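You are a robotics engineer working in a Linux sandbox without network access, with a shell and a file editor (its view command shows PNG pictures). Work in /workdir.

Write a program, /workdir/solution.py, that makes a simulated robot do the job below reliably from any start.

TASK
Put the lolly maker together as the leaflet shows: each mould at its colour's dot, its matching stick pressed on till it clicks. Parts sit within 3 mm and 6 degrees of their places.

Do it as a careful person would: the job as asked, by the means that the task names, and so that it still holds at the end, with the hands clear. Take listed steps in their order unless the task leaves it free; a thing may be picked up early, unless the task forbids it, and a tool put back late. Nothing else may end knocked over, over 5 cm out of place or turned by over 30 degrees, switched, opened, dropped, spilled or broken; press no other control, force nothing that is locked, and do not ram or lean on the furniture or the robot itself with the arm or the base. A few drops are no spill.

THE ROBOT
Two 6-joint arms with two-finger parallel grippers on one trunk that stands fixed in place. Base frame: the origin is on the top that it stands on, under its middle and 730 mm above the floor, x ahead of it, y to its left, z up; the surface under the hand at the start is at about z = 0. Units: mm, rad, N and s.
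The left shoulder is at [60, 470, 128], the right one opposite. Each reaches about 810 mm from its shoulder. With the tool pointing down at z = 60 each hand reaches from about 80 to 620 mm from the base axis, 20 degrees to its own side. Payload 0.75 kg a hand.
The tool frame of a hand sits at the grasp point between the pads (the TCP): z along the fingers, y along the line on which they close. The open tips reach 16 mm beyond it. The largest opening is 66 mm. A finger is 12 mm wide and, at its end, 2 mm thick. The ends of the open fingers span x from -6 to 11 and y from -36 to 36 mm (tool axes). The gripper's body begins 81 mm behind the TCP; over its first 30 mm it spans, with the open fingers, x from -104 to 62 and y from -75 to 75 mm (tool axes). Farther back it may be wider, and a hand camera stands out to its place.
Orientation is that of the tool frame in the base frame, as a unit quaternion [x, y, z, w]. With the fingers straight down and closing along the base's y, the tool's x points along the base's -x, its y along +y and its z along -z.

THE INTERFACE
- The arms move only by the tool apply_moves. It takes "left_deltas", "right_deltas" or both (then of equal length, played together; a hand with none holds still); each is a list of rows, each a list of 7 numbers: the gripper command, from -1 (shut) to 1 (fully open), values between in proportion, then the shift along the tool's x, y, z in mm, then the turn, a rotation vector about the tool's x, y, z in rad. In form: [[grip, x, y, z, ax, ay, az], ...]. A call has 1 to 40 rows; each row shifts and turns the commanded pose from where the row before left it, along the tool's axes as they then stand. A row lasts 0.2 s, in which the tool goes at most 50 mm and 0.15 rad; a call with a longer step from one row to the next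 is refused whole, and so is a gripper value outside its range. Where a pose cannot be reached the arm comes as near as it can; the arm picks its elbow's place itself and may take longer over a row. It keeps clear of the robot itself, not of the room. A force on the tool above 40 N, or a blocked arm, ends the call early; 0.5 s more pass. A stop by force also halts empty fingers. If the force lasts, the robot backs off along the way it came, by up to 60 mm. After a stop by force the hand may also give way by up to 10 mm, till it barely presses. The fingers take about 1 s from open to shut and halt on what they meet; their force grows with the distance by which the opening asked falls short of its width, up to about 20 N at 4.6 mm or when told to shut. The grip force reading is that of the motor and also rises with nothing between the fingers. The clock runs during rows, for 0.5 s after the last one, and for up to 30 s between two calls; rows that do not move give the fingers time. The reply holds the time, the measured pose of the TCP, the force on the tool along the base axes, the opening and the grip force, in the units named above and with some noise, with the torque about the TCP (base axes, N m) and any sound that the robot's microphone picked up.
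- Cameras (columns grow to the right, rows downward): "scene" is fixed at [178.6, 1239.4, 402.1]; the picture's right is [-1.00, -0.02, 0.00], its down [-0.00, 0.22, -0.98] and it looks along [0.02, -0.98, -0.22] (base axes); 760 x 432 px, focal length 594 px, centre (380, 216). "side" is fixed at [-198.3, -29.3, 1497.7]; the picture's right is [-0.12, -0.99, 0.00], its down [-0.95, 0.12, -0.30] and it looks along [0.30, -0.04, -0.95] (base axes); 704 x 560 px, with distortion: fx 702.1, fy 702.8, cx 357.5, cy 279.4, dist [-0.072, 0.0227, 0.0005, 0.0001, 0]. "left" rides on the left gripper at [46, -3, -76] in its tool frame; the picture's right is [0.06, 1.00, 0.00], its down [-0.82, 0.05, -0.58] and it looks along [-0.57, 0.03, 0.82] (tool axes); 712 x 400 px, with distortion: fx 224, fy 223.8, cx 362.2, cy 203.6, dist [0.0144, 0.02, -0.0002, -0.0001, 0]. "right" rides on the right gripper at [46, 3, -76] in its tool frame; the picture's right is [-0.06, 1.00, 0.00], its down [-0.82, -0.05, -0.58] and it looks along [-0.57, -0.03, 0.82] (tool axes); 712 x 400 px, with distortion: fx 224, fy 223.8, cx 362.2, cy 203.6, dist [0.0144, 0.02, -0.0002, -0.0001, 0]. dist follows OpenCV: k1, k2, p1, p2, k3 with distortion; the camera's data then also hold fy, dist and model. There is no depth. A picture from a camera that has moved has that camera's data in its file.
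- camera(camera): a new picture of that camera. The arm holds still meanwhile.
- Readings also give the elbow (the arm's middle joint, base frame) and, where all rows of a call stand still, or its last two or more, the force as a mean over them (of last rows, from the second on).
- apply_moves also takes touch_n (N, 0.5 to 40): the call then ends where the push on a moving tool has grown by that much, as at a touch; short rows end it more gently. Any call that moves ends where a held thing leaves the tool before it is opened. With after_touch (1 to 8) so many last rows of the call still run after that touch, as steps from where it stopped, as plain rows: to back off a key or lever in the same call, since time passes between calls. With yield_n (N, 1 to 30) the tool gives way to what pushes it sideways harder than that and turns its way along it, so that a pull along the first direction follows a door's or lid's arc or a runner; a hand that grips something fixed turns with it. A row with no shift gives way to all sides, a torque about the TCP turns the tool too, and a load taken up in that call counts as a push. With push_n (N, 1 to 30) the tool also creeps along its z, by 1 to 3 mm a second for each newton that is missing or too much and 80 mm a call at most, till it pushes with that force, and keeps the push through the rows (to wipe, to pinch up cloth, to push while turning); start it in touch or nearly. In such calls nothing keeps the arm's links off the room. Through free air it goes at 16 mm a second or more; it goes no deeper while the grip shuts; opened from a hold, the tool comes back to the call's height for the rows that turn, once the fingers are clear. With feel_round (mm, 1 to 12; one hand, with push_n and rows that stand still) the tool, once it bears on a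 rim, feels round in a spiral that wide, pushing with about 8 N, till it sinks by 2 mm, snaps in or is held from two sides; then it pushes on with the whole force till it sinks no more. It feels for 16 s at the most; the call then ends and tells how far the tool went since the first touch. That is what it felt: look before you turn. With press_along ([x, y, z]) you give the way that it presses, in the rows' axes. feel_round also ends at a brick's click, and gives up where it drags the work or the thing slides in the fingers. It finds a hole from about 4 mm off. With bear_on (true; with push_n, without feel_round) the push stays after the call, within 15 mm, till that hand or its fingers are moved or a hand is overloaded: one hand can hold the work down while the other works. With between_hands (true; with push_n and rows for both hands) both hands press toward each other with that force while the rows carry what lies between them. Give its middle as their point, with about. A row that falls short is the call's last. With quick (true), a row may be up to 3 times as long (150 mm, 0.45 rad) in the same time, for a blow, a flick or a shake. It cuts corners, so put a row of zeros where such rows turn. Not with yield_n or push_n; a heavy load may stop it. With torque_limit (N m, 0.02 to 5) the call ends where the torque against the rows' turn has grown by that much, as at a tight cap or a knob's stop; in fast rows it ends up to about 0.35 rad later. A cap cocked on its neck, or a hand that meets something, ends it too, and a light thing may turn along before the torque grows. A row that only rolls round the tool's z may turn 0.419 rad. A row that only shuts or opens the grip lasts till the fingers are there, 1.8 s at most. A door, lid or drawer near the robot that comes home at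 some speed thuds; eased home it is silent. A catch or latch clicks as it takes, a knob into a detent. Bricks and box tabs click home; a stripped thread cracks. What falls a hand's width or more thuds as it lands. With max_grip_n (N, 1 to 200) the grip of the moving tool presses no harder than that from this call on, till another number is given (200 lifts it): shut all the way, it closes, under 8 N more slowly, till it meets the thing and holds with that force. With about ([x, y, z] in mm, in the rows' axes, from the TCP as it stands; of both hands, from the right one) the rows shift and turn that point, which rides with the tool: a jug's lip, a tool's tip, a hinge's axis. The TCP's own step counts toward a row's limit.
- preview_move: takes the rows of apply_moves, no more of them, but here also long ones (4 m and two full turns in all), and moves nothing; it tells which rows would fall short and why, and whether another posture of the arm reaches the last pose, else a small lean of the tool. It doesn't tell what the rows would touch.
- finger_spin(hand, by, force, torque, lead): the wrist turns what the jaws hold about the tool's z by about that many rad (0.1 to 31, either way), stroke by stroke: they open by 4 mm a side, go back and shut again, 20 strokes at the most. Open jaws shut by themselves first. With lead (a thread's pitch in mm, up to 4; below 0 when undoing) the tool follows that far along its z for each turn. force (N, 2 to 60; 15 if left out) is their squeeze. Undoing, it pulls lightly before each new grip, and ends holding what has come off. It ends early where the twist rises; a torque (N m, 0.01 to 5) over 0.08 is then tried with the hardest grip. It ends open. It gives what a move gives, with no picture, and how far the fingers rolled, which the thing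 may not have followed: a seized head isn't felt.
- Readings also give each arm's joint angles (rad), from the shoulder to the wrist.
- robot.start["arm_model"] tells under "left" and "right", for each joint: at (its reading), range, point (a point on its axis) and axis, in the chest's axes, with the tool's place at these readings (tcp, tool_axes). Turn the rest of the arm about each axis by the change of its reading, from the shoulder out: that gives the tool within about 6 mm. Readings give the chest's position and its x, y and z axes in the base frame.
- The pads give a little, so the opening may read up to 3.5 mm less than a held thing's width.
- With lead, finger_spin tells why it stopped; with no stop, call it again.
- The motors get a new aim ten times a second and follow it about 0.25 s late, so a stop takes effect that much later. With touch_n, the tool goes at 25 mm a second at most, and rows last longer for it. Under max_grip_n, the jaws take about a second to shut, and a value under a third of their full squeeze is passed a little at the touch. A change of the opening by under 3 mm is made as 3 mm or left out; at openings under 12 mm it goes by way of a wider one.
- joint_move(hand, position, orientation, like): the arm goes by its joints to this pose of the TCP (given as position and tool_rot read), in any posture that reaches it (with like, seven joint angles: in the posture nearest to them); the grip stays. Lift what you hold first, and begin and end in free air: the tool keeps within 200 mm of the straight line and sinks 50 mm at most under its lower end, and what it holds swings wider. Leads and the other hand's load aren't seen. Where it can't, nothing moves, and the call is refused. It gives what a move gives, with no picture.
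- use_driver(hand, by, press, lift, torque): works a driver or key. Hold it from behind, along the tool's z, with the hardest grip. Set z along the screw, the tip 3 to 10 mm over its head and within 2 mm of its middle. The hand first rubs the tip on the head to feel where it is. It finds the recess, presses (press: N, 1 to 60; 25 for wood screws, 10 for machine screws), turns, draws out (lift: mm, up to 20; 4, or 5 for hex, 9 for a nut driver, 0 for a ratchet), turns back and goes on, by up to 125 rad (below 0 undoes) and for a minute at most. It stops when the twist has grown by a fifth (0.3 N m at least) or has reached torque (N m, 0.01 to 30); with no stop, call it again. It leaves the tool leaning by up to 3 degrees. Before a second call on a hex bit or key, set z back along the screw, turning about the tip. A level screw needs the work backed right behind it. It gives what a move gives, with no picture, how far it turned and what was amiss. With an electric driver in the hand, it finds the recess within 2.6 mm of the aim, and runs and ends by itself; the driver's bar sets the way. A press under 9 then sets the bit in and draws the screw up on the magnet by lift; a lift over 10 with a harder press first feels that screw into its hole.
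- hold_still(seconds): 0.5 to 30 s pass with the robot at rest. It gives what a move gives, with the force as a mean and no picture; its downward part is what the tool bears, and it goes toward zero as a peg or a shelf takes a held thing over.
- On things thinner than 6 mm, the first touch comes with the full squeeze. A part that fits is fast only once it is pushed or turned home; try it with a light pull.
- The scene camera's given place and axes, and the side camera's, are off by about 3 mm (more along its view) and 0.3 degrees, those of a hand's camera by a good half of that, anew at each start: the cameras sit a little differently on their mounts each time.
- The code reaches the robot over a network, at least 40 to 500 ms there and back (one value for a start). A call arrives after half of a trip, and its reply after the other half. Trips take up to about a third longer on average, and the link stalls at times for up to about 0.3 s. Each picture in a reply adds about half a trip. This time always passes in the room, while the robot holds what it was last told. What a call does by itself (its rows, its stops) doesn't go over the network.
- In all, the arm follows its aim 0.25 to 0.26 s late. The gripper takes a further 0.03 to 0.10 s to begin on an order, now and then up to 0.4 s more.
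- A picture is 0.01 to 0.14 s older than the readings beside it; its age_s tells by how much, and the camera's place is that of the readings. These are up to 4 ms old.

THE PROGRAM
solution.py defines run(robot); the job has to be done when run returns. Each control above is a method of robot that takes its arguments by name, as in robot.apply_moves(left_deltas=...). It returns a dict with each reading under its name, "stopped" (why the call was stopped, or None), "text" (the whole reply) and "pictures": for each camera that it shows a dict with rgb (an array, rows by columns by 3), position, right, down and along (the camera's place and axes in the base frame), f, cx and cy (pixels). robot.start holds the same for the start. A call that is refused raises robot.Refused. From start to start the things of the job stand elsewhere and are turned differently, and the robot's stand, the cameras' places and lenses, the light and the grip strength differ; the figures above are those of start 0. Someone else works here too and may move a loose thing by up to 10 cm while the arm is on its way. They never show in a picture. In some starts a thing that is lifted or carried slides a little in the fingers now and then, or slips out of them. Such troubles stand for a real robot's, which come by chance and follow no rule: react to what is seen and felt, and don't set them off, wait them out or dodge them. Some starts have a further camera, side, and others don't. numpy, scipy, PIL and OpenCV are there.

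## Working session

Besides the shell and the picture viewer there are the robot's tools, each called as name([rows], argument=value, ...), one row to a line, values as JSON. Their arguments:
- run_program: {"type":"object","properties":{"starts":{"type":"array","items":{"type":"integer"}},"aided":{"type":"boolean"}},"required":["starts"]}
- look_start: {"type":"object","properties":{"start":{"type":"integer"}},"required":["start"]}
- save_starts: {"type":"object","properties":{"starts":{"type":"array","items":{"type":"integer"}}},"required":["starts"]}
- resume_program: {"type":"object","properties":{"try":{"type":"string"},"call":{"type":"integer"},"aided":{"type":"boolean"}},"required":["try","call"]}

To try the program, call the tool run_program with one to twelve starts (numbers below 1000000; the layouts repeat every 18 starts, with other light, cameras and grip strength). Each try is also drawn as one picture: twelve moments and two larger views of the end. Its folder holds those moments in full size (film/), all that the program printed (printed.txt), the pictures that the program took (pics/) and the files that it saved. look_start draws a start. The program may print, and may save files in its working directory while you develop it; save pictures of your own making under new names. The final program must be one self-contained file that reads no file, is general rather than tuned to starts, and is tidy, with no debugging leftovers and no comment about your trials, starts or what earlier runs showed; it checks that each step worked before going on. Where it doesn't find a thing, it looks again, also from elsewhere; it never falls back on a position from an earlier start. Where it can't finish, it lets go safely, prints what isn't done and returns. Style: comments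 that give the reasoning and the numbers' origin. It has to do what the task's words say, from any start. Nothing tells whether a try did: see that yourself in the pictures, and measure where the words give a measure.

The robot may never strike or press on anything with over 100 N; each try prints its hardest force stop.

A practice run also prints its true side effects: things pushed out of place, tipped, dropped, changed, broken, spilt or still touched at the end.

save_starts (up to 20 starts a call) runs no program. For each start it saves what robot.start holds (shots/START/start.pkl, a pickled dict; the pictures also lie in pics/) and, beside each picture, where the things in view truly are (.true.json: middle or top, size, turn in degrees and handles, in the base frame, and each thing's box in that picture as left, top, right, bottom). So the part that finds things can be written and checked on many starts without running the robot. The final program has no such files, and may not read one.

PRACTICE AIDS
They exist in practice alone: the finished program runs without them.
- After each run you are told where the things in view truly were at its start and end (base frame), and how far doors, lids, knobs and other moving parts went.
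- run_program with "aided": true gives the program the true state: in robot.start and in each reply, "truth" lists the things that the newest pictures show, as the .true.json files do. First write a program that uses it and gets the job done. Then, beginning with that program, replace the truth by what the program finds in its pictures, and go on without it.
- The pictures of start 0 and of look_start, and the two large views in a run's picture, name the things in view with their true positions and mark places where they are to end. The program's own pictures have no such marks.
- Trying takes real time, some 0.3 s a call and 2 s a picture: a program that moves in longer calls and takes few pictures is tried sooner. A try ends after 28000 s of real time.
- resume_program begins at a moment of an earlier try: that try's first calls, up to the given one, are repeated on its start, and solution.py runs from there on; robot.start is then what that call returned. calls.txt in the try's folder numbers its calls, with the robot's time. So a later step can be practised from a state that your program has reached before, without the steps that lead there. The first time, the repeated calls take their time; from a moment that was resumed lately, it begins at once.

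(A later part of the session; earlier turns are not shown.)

```bash
cd /workdir && ls && wc -l src/*.py dev/*.py && cat build.sh
```

```text
build.sh
dev
pics
runs
shots
solution.py
src
start0
v
    64 src/10_geometry.py
    89 src/20_shapes.py
    82 src/25_kin.py
   223 src/30_vision.py
   150 src/40_arm.py
    43 src/45_room.py
   338 src/50_scene.py
   156 src/55_plan.py
   372 src/60_job.py
     7 dev/d1.py
    13 dev/d2.py
    13 dev/d3.py
    10 dev/d4.py
    10 dev/draw.py
    19 dev/e1.py
    22 dev/e2.py
    41 dev/e3.py
    48 dev/e4.py
     7 dev/e5.py
    11 dev/e6.py
    15 dev/e7.py
    70 dev/explib.py
    20 dev/fake.py
    23 dev/fing.py
    17 dev/fing2.py
    47 dev/fiterr.py
    34 dev/ins.py
    20 dev/kin.py
    21 dev/l1.py
    20 dev/l2.py
    31 dev/l3.py
    12 dev/l4.py
    17 dev/lagdata.py
     6 dev/lib.py
    14 dev/mont.py
     2 dev/nolog.py
    42 dev/offcal.py
    13 dev/p1.py
    18 dev/p2.py
    18 dev/p3.py
    19 dev/p4.py
    21 dev/p5.py
    19 dev/q1.py
    17 dev/q2.py
    15 dev/q3.py
    14 dev/q4.py
    56 dev/rec.py
    31 dev/rect.py
    21 dev/runlib.py
    40 dev/sfm.py
    78 dev/sfm2.py
    68 dev/shapefit.py
    27 dev/sum.py
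    36 dev/truth.py
    16 dev/tscene.py
     6 dev/v1.py
    13 dev/v2.py
  2675 total
#!/bin/bash
# build.sh [extra dev files]: concatenates src into solution.py
cd /workdir; cat src/*.py "$@" > solution.py; python3 -c "import ast;ast.parse(open('solution.py').read())"
```

```bash
cd /workdir && cat src/60_job.py
```

```text
# ------------------------------------------------------------------------------------------------
# The job.
# ------------------------------------------------------------------------------------------------

UP = np.array([0.0, 0.0, 1.0])
# The points of each part that have to find their way in.
LEADING = {"frame": [(-POST, 0, 0), (POST, 0, 0)], "mould": [(0, 0, 0)], "stick": [(0, 0, -7)]}
# Other starts for a fit: where a part may have rolled to, and how it may have slid in the fingers.
SMALL_SHIFTS = [sign * 7 * axis for axis in np.eye(6)[2::-1] for sign in (1, -1)]
SLIDES = [spread(x, 0, z, 0, angle, 0) for x, z in ((0, 0), (0, 6), (5, 0), (-5, 0), (0, 12))
          for angle in (0, 12, -12, 25, -25)][1:]


class Job:
    def __init__(self, robot):
        self.arms = [Arm(robot, "right"), Arm(robot, "left")]
        self.scene, self.calibrated = Scene(), False
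        self.random = np.random.default_rng(0)
        # While a part is in the fingers: the leg that would put it back.
        self.way_back = None

    # ---- Getting about ----

    def travel(self, arm, goal):
        """Takes an arm and its load through free air to a posture, as high over things as that needs."""
        if goal is None:
            raise Setback("the pose is out of reach")
        arm.renew_command()
        room = self.scene.room(arm.load)

        def gap(q):
            tool = arm.tool(q)
            gap = room.round_hand(tool, arm.opening)
            if arm.load:
                points = apply(tool @ arm.held, arm.load.shape.points[::7])
                gap = min(gap, room.round_load(points), np.min(points[:, 2] - room.floor(points)))
            return gap

        ends = [(arm.tool(q)[:3, 3], gap(q)) for q in (arm.joints, goal)]
        best, best_spare = None, -np.inf
        # Leaning the shoulder back raises the hand, and can be done at any reach.
        for lifts in sorted(itertools.product((0, 0.1, 0.22, 0.4), repeat=2), key=sum):
            corners = [arm.joints, *(np.maximum(q - [0, lift, 0, 0, 0, 0], LOWEST)
                                     for q, lift in zip((arm.joints, goal), lifts)), goal]
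            # The room asked for grows from what the two ends have.
            spare = min(gap(q) - min(25, *(0.8 * end_gap + 0.12 * norm(arm.tool(q)[:3, 3] - end)
                                           for end, end_gap in ends))
                        for a, b in zip(corners, corners[1:]) for q in between(a, b, 15))
            if spare > best_spare:
                best, best_spare = corners, spare
            if spare > -1:
                break
        if best_spare < -8:
            raise Setback("there is no clear way")
        arm.move([b for a, b in zip(best, best[1:]) if np.any(a != b)] or [goal], 35)
        if np.abs(arm.joints - goal).max() > 0.05:
            arm.command_known = False
            raise Setback("the arm didn't get where it was sent")

    def park(self, arm):
        parked = arm.solve(shift(300, 480 * arm.sign, 260) @ DOWN)
        if np.abs(parked - arm.joints).max() > 0.1:
            self.travel(arm, parked)

    def make_way_for(self, arm):
        self.park(self.arms[1 - self.arms.index(arm)])

    # ---- Calibrating ----

    @staticmethod
    def high_postures(arm, point, distances):
        """Postures from which a point is seen, with the hand clear of whatever may stand on the table."""
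        return np.array([q for distance in distances for q, _ in arm.viewpoints(point, distance)
                         if UNSEEN.round_hand(arm.tool(q), WIDE_OPEN) >= AMPLE])

    def sweep(self, arm, from_elsewhere):
        """Pictures of an arm's half of the table, from the middle outward."""
        self.make_way_for(arm)
        stops = [(195, -25), (245, -8), (335, -5), (370, 15)]
        for y in (0, 200, 400, 600) if from_elsewhere else (90, 300, 510):
            for x, lean in stops:
                if from_elsewhere:
                    postures = self.high_postures(arm, (2 * x - 280, y * arm.sign, 20), (270, 340))
                    posture = self.random.choice(postures) if len(postures) else arm.joints
                else:
                    posture = arm.solve(shift(x, y * arm.sign, 225) @ turn("y", -lean * DEG) @ DOWN)
                self.travel(arm, posture)
                yield arm.look()
            stops.reverse()

    def first_sight_of_base(self):
        """Reads the dots' order; returns the base's rough pose."""
        for from_elsewhere, arm in itertools.product((False, True), self.arms):
            for view in self.sweep(arm, from_elsewhere):
                order, slots, pixels = dots_in(view, list(itertools.permutations(HUES)))
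                if len(slots) == 5:
                    # A row reads the same from either end, but the plate lies on one side of it only.
                    sides = [base_at(view, s, pixels) for s in (slots, 4 - slots)]
                    white = [view.shows("white", apply(side, DOT_PLACES + [0, 25, 0])) for side in sides]
                    if all(seen.sum() > 1 for _, seen in white):
                        side = int(np.argmax([np.median(values[seen]) for values, seen in white]))
                        self.scene.set_order(order[::-1] if side else order)
                        return sides[side]
        raise Setback("the base isn't in sight")

    def calibrate(self):
        """Finds the arms' errors from pictures of the base's dots, taken in very unlike postures."""
        for arm in self.arms:
            arm.set_errors(np.zeros(18))
        base, sightings = self.first_sight_of_base(), []
        right, left = self.arms
        # The first arm looks again at the end, which would show if the base was moved meanwhile.
        for arm, count in ((right, 9), (left, 9), (right, 2)):
            self.make_way_for(arm)
            postures = self.high_postures(arm, apply(base, DOT_PLACES[2]), (230, 280, 340))
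            chosen = [view.joints for view, _, _ in sightings if view.arm is arm] or [arm.joints]
            tour = []
            for _ in range(count):
                unlike = norm((postures[:, None] - (chosen + tour)) * [3, 2, 2, 1, 1.5, 0.7], axis=2).min(1)
                tour.append(postures[np.argmax(unlike)])
            while tour:
                self.travel(arm, tour.pop(int(np.argmin(norm(np.array(tour) - arm.joints, axis=1)))))
                view = arm.look()
                _, slots, pixels = dots_in(view, [self.scene.order])
                if len(slots):
                    sightings.append((view, slots, pixels))
        misses = self.adjust(base, sightings)
        LOG("cal", {a.side: a.errors.copy() for a in self.arms}, misses)
        fewest = min(sum(view.arm is arm for view, _, _ in sightings) for arm in self.arms)
        if fewest < 5 or np.sum(misses > 1.5) > 1:
            raise Setback("the pictures of the base don't agree")
        self.calibrated = True

    def adjust(self, base, sightings):
        """Fits both arms' errors and the base's pose; returns how far each picture is off, in pixels."""
        def residuals(numbers):
            for arm, errors in zip(self.arms, numbers[3:].reshape(2, 18)):
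                arm.set_errors(errors * SPREAD)
            self.scene.base.place = base @ flat_pose(*(numbers[:3] * [20, 20, 0.05]))
            dots, rows = apply(self.scene.base.place, DOT_PLACES), []
            for view, slots, pixels in sightings:
                view.camera = view.arm.tool(view.joints) @ view.arm.mount
                rows.append((view.project(dots[slots]) - pixels).ravel())
            return rows

        # A dot's middle is good to about 0.3 pixels.
        best = least_squares(lambda numbers: np.r_[np.concatenate(residuals(numbers)) / 0.3, numbers[3:]],
                             np.zeros(39), loss="soft_l1", f_scale=2)
        return np.array([np.abs(row).max() for row in residuals(best.x)])

    # ---- Looking ----

    def survey(self):
        """Finds everything on the table anew, looking from other places while something is missing."""
        scene, views = self.scene, []
        for from_elsewhere in (False, True, True):
            views += [view for arm in self.arms for view in self.sweep(arm, from_elsewhere)]
            scene.find_fixtures(views)
            if scene.find_base(views):
                scene.find_parts(views)
                LOG("survey", {t.name: t.place for t in scene.others()}, [t.name for t in scene.parts() if t.place is None])
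                if all(thing.place is not None for thing in scene.parts()):
                    break

    def measure(self, thing, view, doubt, reach=8):
        """Corrects a thing's pose by a picture, which has to show it about there."""
        place, in_sight, share = self.scene.fit_near(thing, [view], thing.place, doubt, shift(*thing.middle()),
                                                     SMALL_SHIFTS, reach)
        if in_sight > 15:
            if share < 0.55:
                raise Setback(f"the {thing.name} isn't where it was expected")
            thing.place = place

    def measure_load(self, arm, view):
        """Corrects the pose of the part in the fingers. The pads leave it free along x and z and about y."""
        thing = arm.load
        thing.place, _, share = self.scene.fit_near(thing, [view], view.tool @ arm.held, spread(2, 0.7, 2, 1.5, 4, 3),
                                                    view.tool, SLIDES, 8)
        if share < 0.5:
            raise Setback(f"the {thing.name} doesn't sit in the fingers as it did")
        arm.held = inv(view.tool) @ thing.place

    def measure_base(self, view):
        """Corrects the base's pose by its dots, and checks by them and its moulds that it wasn't moved."""
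        scene = self.scene
        place, in_sight, share = scene.fit(scene.base, [view], scene.base.place, spread(3, 3, 0.5, 0.1, 0.1, 2),
                                           pivot=shift(*apply(scene.base.place, DOT_PLACES[2])), reach=8)
        if in_sight > 25 and share > 0.6:
            scene.move_base(place)
            return
        fits = [scene.fit(mould, [view], mould.place, spread(2, 2, 2, 2, 2, 2)) for mould in scene.moulds if mould.seated]
        if max([in_sight] + [fit[1] for fit in fits]) > 25 and not any(fit[1] > 15 and fit[2] > 0.6 for fit in fits):
            raise Setback("the base isn't where it was")

    # ---- Handling ----

    def take(self, arm, thing, grasp):
        """Comes to a part along the fingers, measuring it twice on the way, and grips it."""
        self.make_way_for(arm)
        arm.asked_opening = grasp.opening
        standoff = thing.place @ grasp.pose @ shift(z=-STANDOFF)
        self.travel(arm, arm.solve(standoff))
        self.measure(thing, arm.look(), spread(3, 3, 3, 4, 4, 4))
        try:
            arm.settle(thing.place @ grasp.pose @ shift(z=-28), sideways=1.5)
            self.measure(thing, arm.look(), spread(1.5, 1.5, 1.5, 2, 2, 2), reach=5)
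            tool = thing.place @ grasp.pose
            if arm.feel(tool, tool[:3, 2], (21, 14, 8, 3)) > 10:
                raise Setback(f"something holds up the fingers on their way to the {thing.name}")
            arm.settle(tool, sideways=1.2, height=1.2)
            arm.set_fingers(0)
            # The pads give by up to 3.5 mm.
            if not -5 < arm.opening - grasp.width < 3:
                raise Setback(f"the fingers didn't close on the {thing.name} as meant")
        except Setback:
            arm.set_fingers(grasp.opening)
            arm.line(standoff)
            raise
        self.way_back = Leg(0, arm, grasp, thing.place, False)
        arm.load, arm.held, arm.heard = thing, inv(arm.pose()) @ thing.place, []
        # The pads have brought it to their middle.
        arm.held = shift(y=-apply(arm.held, grasp.pose[:3, 3])[1]) @ arm.held

    def bring_over(self, arm, goal, height):
        """Lifts the part in the fingers and carries it to about that height over a goal."""
        tool = goal @ inv(arm.held)
        self.travel(arm, arm.solve(shift(z=arm.headroom(tool, height)) @ tool))

    def set_down(self, arm, goal):
        """Lowers the part in the fingers onto the floor."""
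        arm.settle(shift(z=14) @ goal @ inv(arm.held), sideways=2)
        if arm.feel(goal @ inv(arm.held), -UP, (8, 4, 2, 0, -2, -4)) > 6:
            raise Setback(f"the {arm.load.name} didn't come down to the table")

    def put_in(self, leg, way_in):
        """Lowers the part in the fingers into its place from way_in above it, trying anew if it catches."""
        arm, thing, scene = leg.arm, leg.arm.load, self.scene
        on_base = inv(scene.base.place) @ leg.goal

        def tool(rise=0):
            return shift(z=rise) @ scene.base.place @ on_base @ inv(arm.held)

        def check():
            view = arm.look()
            self.measure_load(arm, view)
            self.measure_base(view)

        check()
        for _ in range(4):
            arm.settle(tool(way_in + 7), sideways=2)
            check()
            leading = apply(arm.held, LEADING[thing.kind])
            arm.settle(tool(way_in + 4), leading, 1.0 if thing.kind == "frame" else 1.3)
            if leg.grasp.drop:
                down = arm.feel(tool(), -UP, np.arange(way_in, -1, -way_in / 6)) < 4
            elif thing.kind == "stick":
                down = arm.feel(tool(), -UP, np.arange(way_in, 12, -6)) < 22 and self.press(arm, tool(), leading)
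            else:
                short = arm.feel(tool(), -UP, [*np.arange(way_in - 1, 3, -6), 2, 0, -2, -4, -6, -8, -10])
                LOG("short", round(short, 1), arm.force)
                down = abs(short) < 4.5
            if down:
                return
            LOG("retry")
            arm.line(shift(z=way_in + 7 - (arm.pose() - tool())[2, 3]) @ arm.pose(), 6)
        raise Setback(f"the {thing.name} doesn't go down to its place")

    @staticmethod
    def press(arm, tool, leading):
        """Presses a stick on, a little harder with each step; tells whether it clicked."""
        if arm.force[2] < BEARING:
            arm.settle(shift(z=10) @ tool, leading, 1.0)
        for height in np.r_[7, 5, np.arange(3, -24, -1.5)]:
            clicked = any(word in sound for sound in arm.heard for word in ("snap", "click"))
            # A push fit takes up to 25 N. Where the plug bears on the rim, more force won't help.
            on_rim = (arm.pose() - tool)[2, 3] > 5 and arm.force[2] > 20
            if clicked or on_rim or arm.force[2] > 35:
                break
            arm.line(shift(z=height) @ tool)
        LOG("press", clicked, height, (arm.pose() - tool)[:3, 3], arm.force, arm.heard)
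        arm.line(shift(z=0.5) @ arm.pose())
        return clicked

    def release(self, arm, grasp):
        thing, arm.load = arm.load, None
        thing.place = arm.pose() @ arm.held
        arm.set_fingers(grasp.opening)
        arm.line(arm.pose() @ shift(z=-STANDOFF))

    def do_leg(self, thing, leg):
        arm, scene = leg.arm, self.scene
        inside = scene.at_home(thing) and leg.final
        self.take(arm, thing, leg.grasp)
        way_in = 4 if inside else WAY_IN[thing.kind] - leg.grasp.drop
        if not inside:
            arm.rise(80)
            self.measure_load(arm, arm.look())
            self.bring_over(arm, leg.goal, way_in + 50 if leg.final else 60)
        if leg.final:
            self.put_in(leg, way_in)
        else:
            self.measure_load(arm, arm.look())
            self.set_down(arm, leg.goal)
        self.release(arm, leg.grasp)
        if leg.final and leg.grasp.drop:
            # It may have fallen onto the rim or have stayed as it was; the next look will tell.
            thing.place = shift(z=8) @ scene.home(thing)
            return
        self.measure(thing, arm.look(), spread(3, 3, 3, 5, 5, 6))
        if leg.final:
            distance, angle = thing.distance(scene.home(thing))
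            LOG("seated", round(distance, 1), round(angle, 1))
            thing.seated = distance < 5 and angle < 8

    def bring_home(self, thing):
        if thing.place is None:
            raise Setback(f"the {thing.name} isn't in sight")
        for legs in range(6):
            leg = plan(thing, self.arms, self.scene, 4 + 6 * legs)
            LOG("leg", thing.name, leg)
            # It counts as failed till it is known not to have.
            thing.failures[leg.arm, leg.grasp] += 1
            self.do_leg(thing, leg)
            thing.failures[leg.arm, leg.grasp] -= 1
            if thing.seated:
                return
        raise Setback(f"the {thing.name} doesn't get to its place")

    # ---- Recovering ----

    def free_hands(self):
        """Gets the hands empty and up. A part that is still held goes back to where it came from."""
        for arm in self.arms:
            if arm.load and arm.opening < self.way_back.grasp.width - 6:
                arm.load.place, arm.load = None, None
                arm.set_fingers(self.way_back.grasp.opening)
            if arm.pose()[2, 3] < 200:
                arm.rise(80)
            if arm.load:
                try:
                    self.bring_over(arm, self.way_back.goal, 120)
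                    self.set_down(arm, self.way_back.goal)
                finally:
                    self.release(arm, self.way_back.grasp)
            arm.asked_opening = WIDE_OPEN

    def run(self):
        """Each round begins with a look at everything; the job is done when that finds all in place."""
        for _ in range(25):
            try:
                self.free_hands()
                if not self.calibrated:
                    self.calibrate()
                self.survey()
                missing = [thing for thing in self.scene.parts() if not thing.seated]
                if not missing:
                    break
                for thing in missing:
                    self.bring_home(thing)
            except Setback as setback:
                LOG("setback", str(setback))
                print(f"Looking again, as {setback}.")
        self.free_hands()
        for arm in self.arms:
            self.park(arm)
        missing = [thing.name for thing in self.scene.parts() if not thing.seated]
        print(f"Not in place: {', '.join(missing)}." if missing else "The lolly maker is put together.")


def run(robot):
    Job(robot).run()
```

```bash
cd /workdir && cat src/10_geometry.py src/20_shapes.py src/40_arm.py src/45_room.py
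```

```text
import itertools
from collections import Counter, namedtuple
from dataclasses import dataclass

import cv2
import numpy as np
from scipy.optimize import least_squares
from scipy.spatial import ConvexHull, cKDTree
from scipy.spatial.transform import Rotation

# ------------------------------------------------------------------------------------------------
# Geometry. A pose is a 4 x 4 matrix; lengths are in mm, angles in rad.
# ------------------------------------------------------------------------------------------------

DEG = np.pi / 180
inv = np.linalg.inv
norm = np.linalg.norm


def pose(rotation, position):
    matrix = np.eye(4)
    matrix[:3, :3], matrix[:3, 3] = rotation, position
    return matrix


def shift(x=0.0, y=0.0, z=0.0):
    return pose(np.eye(3), (x, y, z))


def turn(axis, angle):
    i, j = {"x": (1, 2), "y": (2, 0), "z": (0, 1)}[axis]
    matrix = np.eye(4)
    matrix[i, i] = matrix[j, j] = np.cos(angle)
    matrix[j, i], matrix[i, j] = np.sin(angle), -np.sin(angle)
    return matrix


def twist(six):
    """The pose of three shifts and a rotation vector."""
    return pose(cv2.Rodrigues(np.array(six[3:], float))[0], six[:3])


def nudged(start, six):
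    """A pose shifted, and turned about its own origin, along the base axes."""
    return pose(twist(six)[:3, :3] @ start[:3, :3], start[:3, 3] + six[:3])


def difference(end, start):
    """The six numbers that nudge start into end."""
    rotation = Rotation.from_matrix(end[:3, :3] @ start[:3, :3].T)
    return np.r_[end[:3, 3] - start[:3, 3], rotation.as_rotvec()]


def apply(matrix, points):
    return np.asarray(points, float) @ matrix[:3, :3].T + matrix[:3, 3]


def ramp(value, low, high):
    """0 at low, 1 at high, in proportion between."""
    return np.clip((value - low) / (high - low), 0, 1)


DOWN, HALF_TURN = turn("y", np.pi), turn("z", np.pi)


# ------------------------------------------------------------------------------------------------
# The parts' shapes, measured in close pictures from known camera places.
# ------------------------------------------------------------------------------------------------

def outline(z, half_x, half_y, radius=None, x=0.0, y=0.0):
    """A level rectangle with round corners; without a radius its short sides are half circles."""
    radius = min(half_x, half_y) if radius is None else radius
    angle = (np.arange(4)[:, None] + np.linspace(0, 1, 6)).ravel() * np.pi / 2
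    side_x, side_y = np.repeat([1, -1, -1, 1], 6), np.repeat([1, 1, -1, -1], 6)
    return np.c_[x + side_x * (half_x - radius + 0.01) + radius * np.cos(angle),
                 y + side_y * (half_y - radius + 0.01) + radius * np.sin(angle),
                 np.full(24, z)]


def solid(*sections, x=0.0, y=0.0):
    """The outlines of a body from its bottom up, closed at both ends."""
    sections = [(sections[0][0], 0, 0), *sections, (sections[-1][0], 0, 0)]
    return [outline(*section, x=x, y=y) for section in sections]


def tube(bottom, top, outer, inner, x=0.0):
    """The outlines of a hollow body: up its outside and down its inside."""
    sections = [(bottom, *outer), (top, *outer), (top, *inner), (bottom, *inner), (bottom, *outer)]
    return [outline(*section, x=x) for section in sections]


class Shape:
    """A mesh of four-cornered faces, stretched between the outlines of each of its bodies."""

    def __init__(self, *bodies):
        self.bodies = [np.vstack(body) for body in bodies]
        self.vertices = np.vstack(self.bodies)
        faces, first = [], 0
        for body in bodies:
            for level, k in itertools.product(range(len(body) - 1), range(24)):
                a, b = first + 24 * level + k, first + 24 * level + (k + 1) % 24
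                faces.append((a, b, b + 24, a + 24))
            first += 24 * len(body)
        self.faces = np.array(faces)
        corners = self.vertices[self.faces]
        self.centres = corners.mean(1)
        self.normals = np.cross(corners[:, 2] - corners[:, 0], corners[:, 3] - corners[:, 1])
        sides = {}
        for index, face in enumerate(faces):
            for a, b in zip(face, face[1:] + face[:1]):
                key = frozenset((tuple(self.vertices[a]), tuple(self.vertices[b])))
                sides.setdefault(key, [a, b]).append(index)
        # Each row: an edge's two vertices, then the face to its left and the one to its right.
        self.edges = np.array([side for side in sides.values() if len(side) == 4])
        # Points all over the surface, about 3 mm apart, to measure clearances with.
        u, v = (grid.ravel()[:, None, None] for grid in np.mgrid[0:1:40j, 0:1:40j])
        dense = ((1 - u) * ((1 - v) * corners[:, 0] + v * corners[:, 1])
                 + u * ((1 - v) * corners[:, 3] + v * corners[:, 2])).reshape(-1, 3)
        cell = np.round(dense / 3) @ [1e6, 1e3, 1]
        self.points = dense[np.unique(cell, return_index=True)[1]]
        self.middle = self.points.mean(0)


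PITCH, POST, PLATE_TOP, DOT_SIDE = 44.0, 121.0, 16.0, -39.0
POST_SHOULDER, POST_TOP, MOULD_HEIGHT = 36.0, 64.0, 82.0

# A mould's origin is the middle of its bottom, a stick's that of its cap's underside. Both are
# thin along x. A stick is a blade, a plug with a lead-in, a cap and a handle.
MOULD = Shape(solid(*[(z, half, half + 8) for z, half in
                      ((0, 9.2), (10, 11.2), (25, 12.3), (45, 13.45), (MOULD_HEIGHT, 13.45))]))
STICK = Shape(solid((-60, 2, 6.5, 1.5), (-7, 2, 6.5, 1.5)),
              solid((-7.2, 8.3, 16.3), (-5.2, 9.9, 17.9), (0, 9.9, 17.9)),
              solid((0, 16.4, 24.4), (3.8, 16.4, 24.4)),
              solid((3.8, 6, 12), (37, 6, 12), (40, 3.7, 9.7)))
# The frame and the base are long along x. The frame is five rings between two rails, on two sleeves.
FRAME = Shape(*[tube(23.4, 32, (22, 30), (14.3, 22.3), x=PITCH * k) for k in range(-2, 3)],
              *[solid((24, 100, 2, 0.3), (32, 100, 2, 0.3), y=y) for y in (-27.2, 27.2)],
              *[tube(0, 32, (12, 12), (5.5, 5.5), x=x) for x in (-POST, POST)])
BASE = Shape(solid((0, 137, 50, 12), (PLATE_TOP, 137, 50, 12)),
             *[solid((PLATE_TOP, 10, 10), (POST_SHOULDER, 10, 10), (POST_SHOULDER + 0.1, 5, 5),
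                     (POST_TOP, 5, 5), x=x) for x in (-POST, POST)])
# The plate's sides mirror the table, so only its top and the dots on it are looked for.
PLATE = Shape(solid((PLATE_TOP - 0.1, 137, 50, 12), (PLATE_TOP, 137, 50, 12)))
DOT_PLACES = np.array([(PITCH * k, DOT_SIDE, PLATE_TOP) for k in range(-2, 3)])
DOTS = [Shape(solid((z - 0.1, 7.4, 7.4), (z, 7.4, 7.4), x=x, y=y)) for x, y, z in DOT_PLACES]
# The five holders for sticks that are part of the fittings tray, from that tray's middle.
HOLDERS = Shape(*[solid((5, 16, 12), (8, 16, 12), (8.1, 11.5, 7.5), (71, 11.5, 7.5), x=x, y=y)
                  for x, y in ((-45, -100), (-45, 0), (-45, 100), (45, -50), (45, 50))])
# The trays are 320 x 280 mm. The leaflet leans back from its lower edge, which is its origin.
TRAY_HALF, TRAY_FLOOR, TRAY_RIM = np.array([140.0, 160.0]), 5.0, 9.0
RIM = Shape(tube(TRAY_RIM - 1, TRAY_RIM, (*TRAY_HALF, 12), (*(TRAY_HALF - 5), 8)))
LEAFLET_TOP = 265.0
LEAFLET = np.array([(0.56 * z, y, z) for z in np.arange(0, LEAFLET_TOP + 6, 6) for y in np.arange(-222, 223, 6)])
# ------------------------------------------------------------------------------------------------
# Moving an arm.
# ------------------------------------------------------------------------------------------------

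WIDE_OPEN = 66.0
# Friction leaves each joint short of its command. Reading less command, as measured: first after
# the reading has grown, then after it has fallen. The shoulder's grows as the upper arm leans out.
LAG = np.array([[-2.5, -1, -1, -3, -3.5, -3], [2.5, 27, 15, 3, 3.5, 3]]) / 1000
LAG_BY_LEAN = np.array([[0, 6, 0, 0, 0, 0], [0, 27, 0, 0, 0, 0]]) / 1000
# Joints slip in steps of some 3 mrad, so errors under these aren't worth turning round for.
SLACK = np.array([1.2, 4, 2, 2, 2, 3]) / 1000
# In free air friction makes the upward force read up to 10 N, so more than this is a touch.
BEARING = 13.0


class Setback(Exception):
    """A step didn't go as meant; it can be begun again from a new look."""


class Arm(Kinematics):
    def __init__(self, robot, side):
        super().__init__(robot.start, side)
        self.robot, self.asked_opening = robot, WIDE_OPEN
        self.drift, self.falling = np.zeros(6), np.zeros(6, int)
        self.sign = 1 if side == "left" else -1
        # The part in the fingers and its pose in the tool frame; the sounds since they were cleared.
        self.load, self.held, self.heard = None, None, []
        self.take_in(robot.start)
        self.command, self.command_known = self.joints, False

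    def call(self, control, **arguments):
        try:
            reply = getattr(self.robot, control)(**arguments)
        except self.robot.Refused as refusal:
            self.command_known = False
            raise Setback(f"the robot refused a call: {refusal}") from None
        self.heard += reply.get("heard") or []
        return reply

    def take_in(self, reply):
        self.reply = reply
        # The left arm's waist and its two rolling joints count the other way round.
        signs = [-self.sign, 1, 1, -self.sign, 1, -self.sign]
        self.joints = np.delete(reply[f"{self.side}_joint angles"], 2) * signs
        self.opening = reply[f"{self.side}_opening"]
        self.force = np.array(reply[f"{self.side}_ft_force"])

    def pose(self):
        return self.tool(self.joints)

    def look(self):
        return View(self, self.call("camera", camera=self.side)["pictures"][self.side], self.opening)

    def play(self, commands, **options):
        """Sends the command through a list of postures, one row for each."""
        rows = []
        for command in commands:
            step = difference(inv(forward(self.command)) @ forward(command), np.eye(4))
            rows.append([2 * self.asked_opening / WIDE_OPEN - 1, *step.tolist()])
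            self.command = command
        for first in range(0, len(rows), 40):
            self.take_in(self.call("apply_moves", **{f"{self.side}_deltas": rows[first:first + 40]}, **options))
            if self.reply["stopped"]:
                # After a stop the robot commands about the pose that it measures.
                self.command, self.command_known = self.joints, False
                raise Setback(self.reply["stopped"])

    def renew_command(self):
        """Rows are relative to the command; a joint move, made in free air, sets that exactly."""
        if not self.command_known:
            self.command = self.joints
            tool = self.shoulder @ forward(self.command)
            self.take_in(self.call("joint_move", hand=self.side, position=tool[:3, 3].tolist(),
                                   orientation=Rotation.from_matrix(tool[:3, :3]).as_quat().tolist(),
                                   like=self.reply[f"{self.side}_joint angles"]))
            self.command_known = True

    def lag(self, q):
        return (LAG + LAG_BY_LEAN * np.sin(q[1] + CRANK))[self.falling, range(6)] + self.drift

    def move(self, postures, pace):
        """Goes through postures at pace mm a row, leading each joint by its lag."""
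        aims, at = [self.command], self.joints
        for q in postures:
            falling = (q < at).astype(int)
            moving = np.abs(q - at) > np.where(falling == self.falling, 0.001, SLACK)
            turning = moving & (falling != self.falling)
            self.falling = np.where(moving, falling, self.falling)
            if turning.any() and np.abs(q - at).max() > 0.01:
                # Taking up the slack first makes all joints set off together.
                aims.append(np.where(turning, at - self.lag(at), aims[-1]))
            aims.append(np.where(moving, q - self.lag(q), aims[-1]))
            at = np.where(moving, q, at)
        self.play([command for start, end in zip(aims, aims[1:]) for command in between(start, end, pace)])
        # The lags also drift by up to 15 mrad. What a touch holds back says nothing about that.
        if self.force[2] < BEARING:
            self.drift = np.clip(self.drift + 0.6 * moving * np.clip(self.joints - at, -0.01, 0.01), -0.015, 0.015)

    def line(self, target, pace=12):
        """Takes the tool straight to a pose."""
        start = self.pose()
        gap = difference(target, start)
        count = int(max(norm(gap[:3]) / 20, norm(gap[3:]) / 0.1)) + 1
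        postures = [self.solve(nudged(start, gap * (k + 1) / count)) for k in range(count)]
        if postures[-1] is None:
            raise Setback("the pose is out of reach")
        self.move([q for q in postures if q is not None], pace)

    def headroom(self, tool, most):
        """How far, up to most, the arm can raise the tool from a pose."""
        return next((rise for rise in np.arange(most, 0, -5) if self.solve(shift(z=rise) @ tool) is not None), 0)

    def rise(self, most):
        height = self.headroom(self.pose(), most)
        if height:
            self.line(shift(z=height) @ self.pose(), 10)

    def settle(self, target, points=((0, 0, 12),), sideways=0.8, height=2.5):
        """Goes to a pose, and corrects till points of the tool frame are at their places."""
        for tries in range(12):
            self.line(target)
            error = (apply(self.pose(), points) - apply(target, points)) / (1 + 0.06 * tries)
            near = norm(error[:, :2], axis=1).max() < sideways and np.abs(error[:, 2]).max() < height
            if near or self.force[2] > BEARING:
                break
        LOG("settle", tries, np.round(error * (1 + 0.06 * tries), 1).tolist())

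    def feel(self, target, way, distances):
        """Comes to a pose along a direction, stopping at these distances from it, till it bears on
        something. Returns how far short of the pose it ends."""
        for distance in distances:
            self.line(shift(*-distance * way) @ target)
            if self.force[2] > BEARING:
                break
        return (target - self.pose())[:3, 3] @ way

    def set_fingers(self, opening, **options):
        self.asked_opening = opening
        self.play([self.command] * 3, **options)


def between(start, end, pace):
    """Evenly spaced postures up to end, within pace mm and well within a row's 0.15 rad."""
    tools = np.array([forward(q) for q in np.linspace(start, end, 9)])
    length = norm(np.diff(tools[:, :3, 3], axis=0), axis=1).max()
    angle = max(norm(difference(b, a)[3:]) for a, b in zip(tools, tools[1:]))
    count = int(8 * max(length / pace, angle / 0.12)) + 1
    return list(np.linspace(start, end, count + 1)[1:])


# ------------------------------------------------------------------------------------------------
# Keeping clear of things.
# ------------------------------------------------------------------------------------------------

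def box(xs, ys, zs):
    return np.array(list(itertools.product(xs, ys, zs)), float)


# The hand behind its fingers, in the tool frame: the rail, the camera, the bracket across from it
# and the wrist. They fill the outline that the robot's description gives.
HAND_BODY = [box((-25, 25), (-76, 76), (-111, -55)), box((25, 64), (-25, 25), (-115, -68)),
             box((-107, -25), (-28, 28), (-150, -98)), box((-42, 42), (-42, 42), (-245, -111))]
BODY_PLANES, FINGER_PLANES = ([np.unique(ConvexHull(corners).equations.round(6), axis=0) for corners in pieces]
                              for pieces in (HAND_BODY, (FINGER, KNUCKLE)))
# More room than this makes no difference.
AMPLE = 30.0


class Room:
    """Measures how far a hand and its load stay from a cloud of points and from the floor."""

    def __init__(self, points, floor):
        self.floor, self.tree = floor, cKDTree(points)
        self.columns = np.vstack([points.T, np.ones(len(points))])

    def round_hand(self, tool, opening):
        finger = FINGER + [0, opening / 2, 0]
        corners = apply(tool, np.vstack([finger, finger * [1, -1, 1], *HAND_BODY]))
        gap = min(np.min(corners[:, 2] - self.floor(corners)), AMPLE)
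        if gap < -10:
            return gap
        x, y, z, _ = local = inv(tool) @ self.columns
        # Both fingers are checked as one, by folding the points over the hand's middle plane.
        np.abs(y, out=y)
        reach = max(gap, 0)
        local = local[:, (y < 76 + reach) & (z < 16 + reach) & (x < 64 + reach) & (x > -107 - reach)]
        folded = local - [[0], [opening / 2], [0], [0]]
        return min((planes @ points).max(0).min(initial=gap)
                   for points, pieces in ((local, BODY_PLANES), (folded, FINGER_PLANES)) for planes in pieces)

    def round_load(self, points):
        return min(self.tree.query(points, distance_upper_bound=AMPLE)[0].min(), AMPLE)
```

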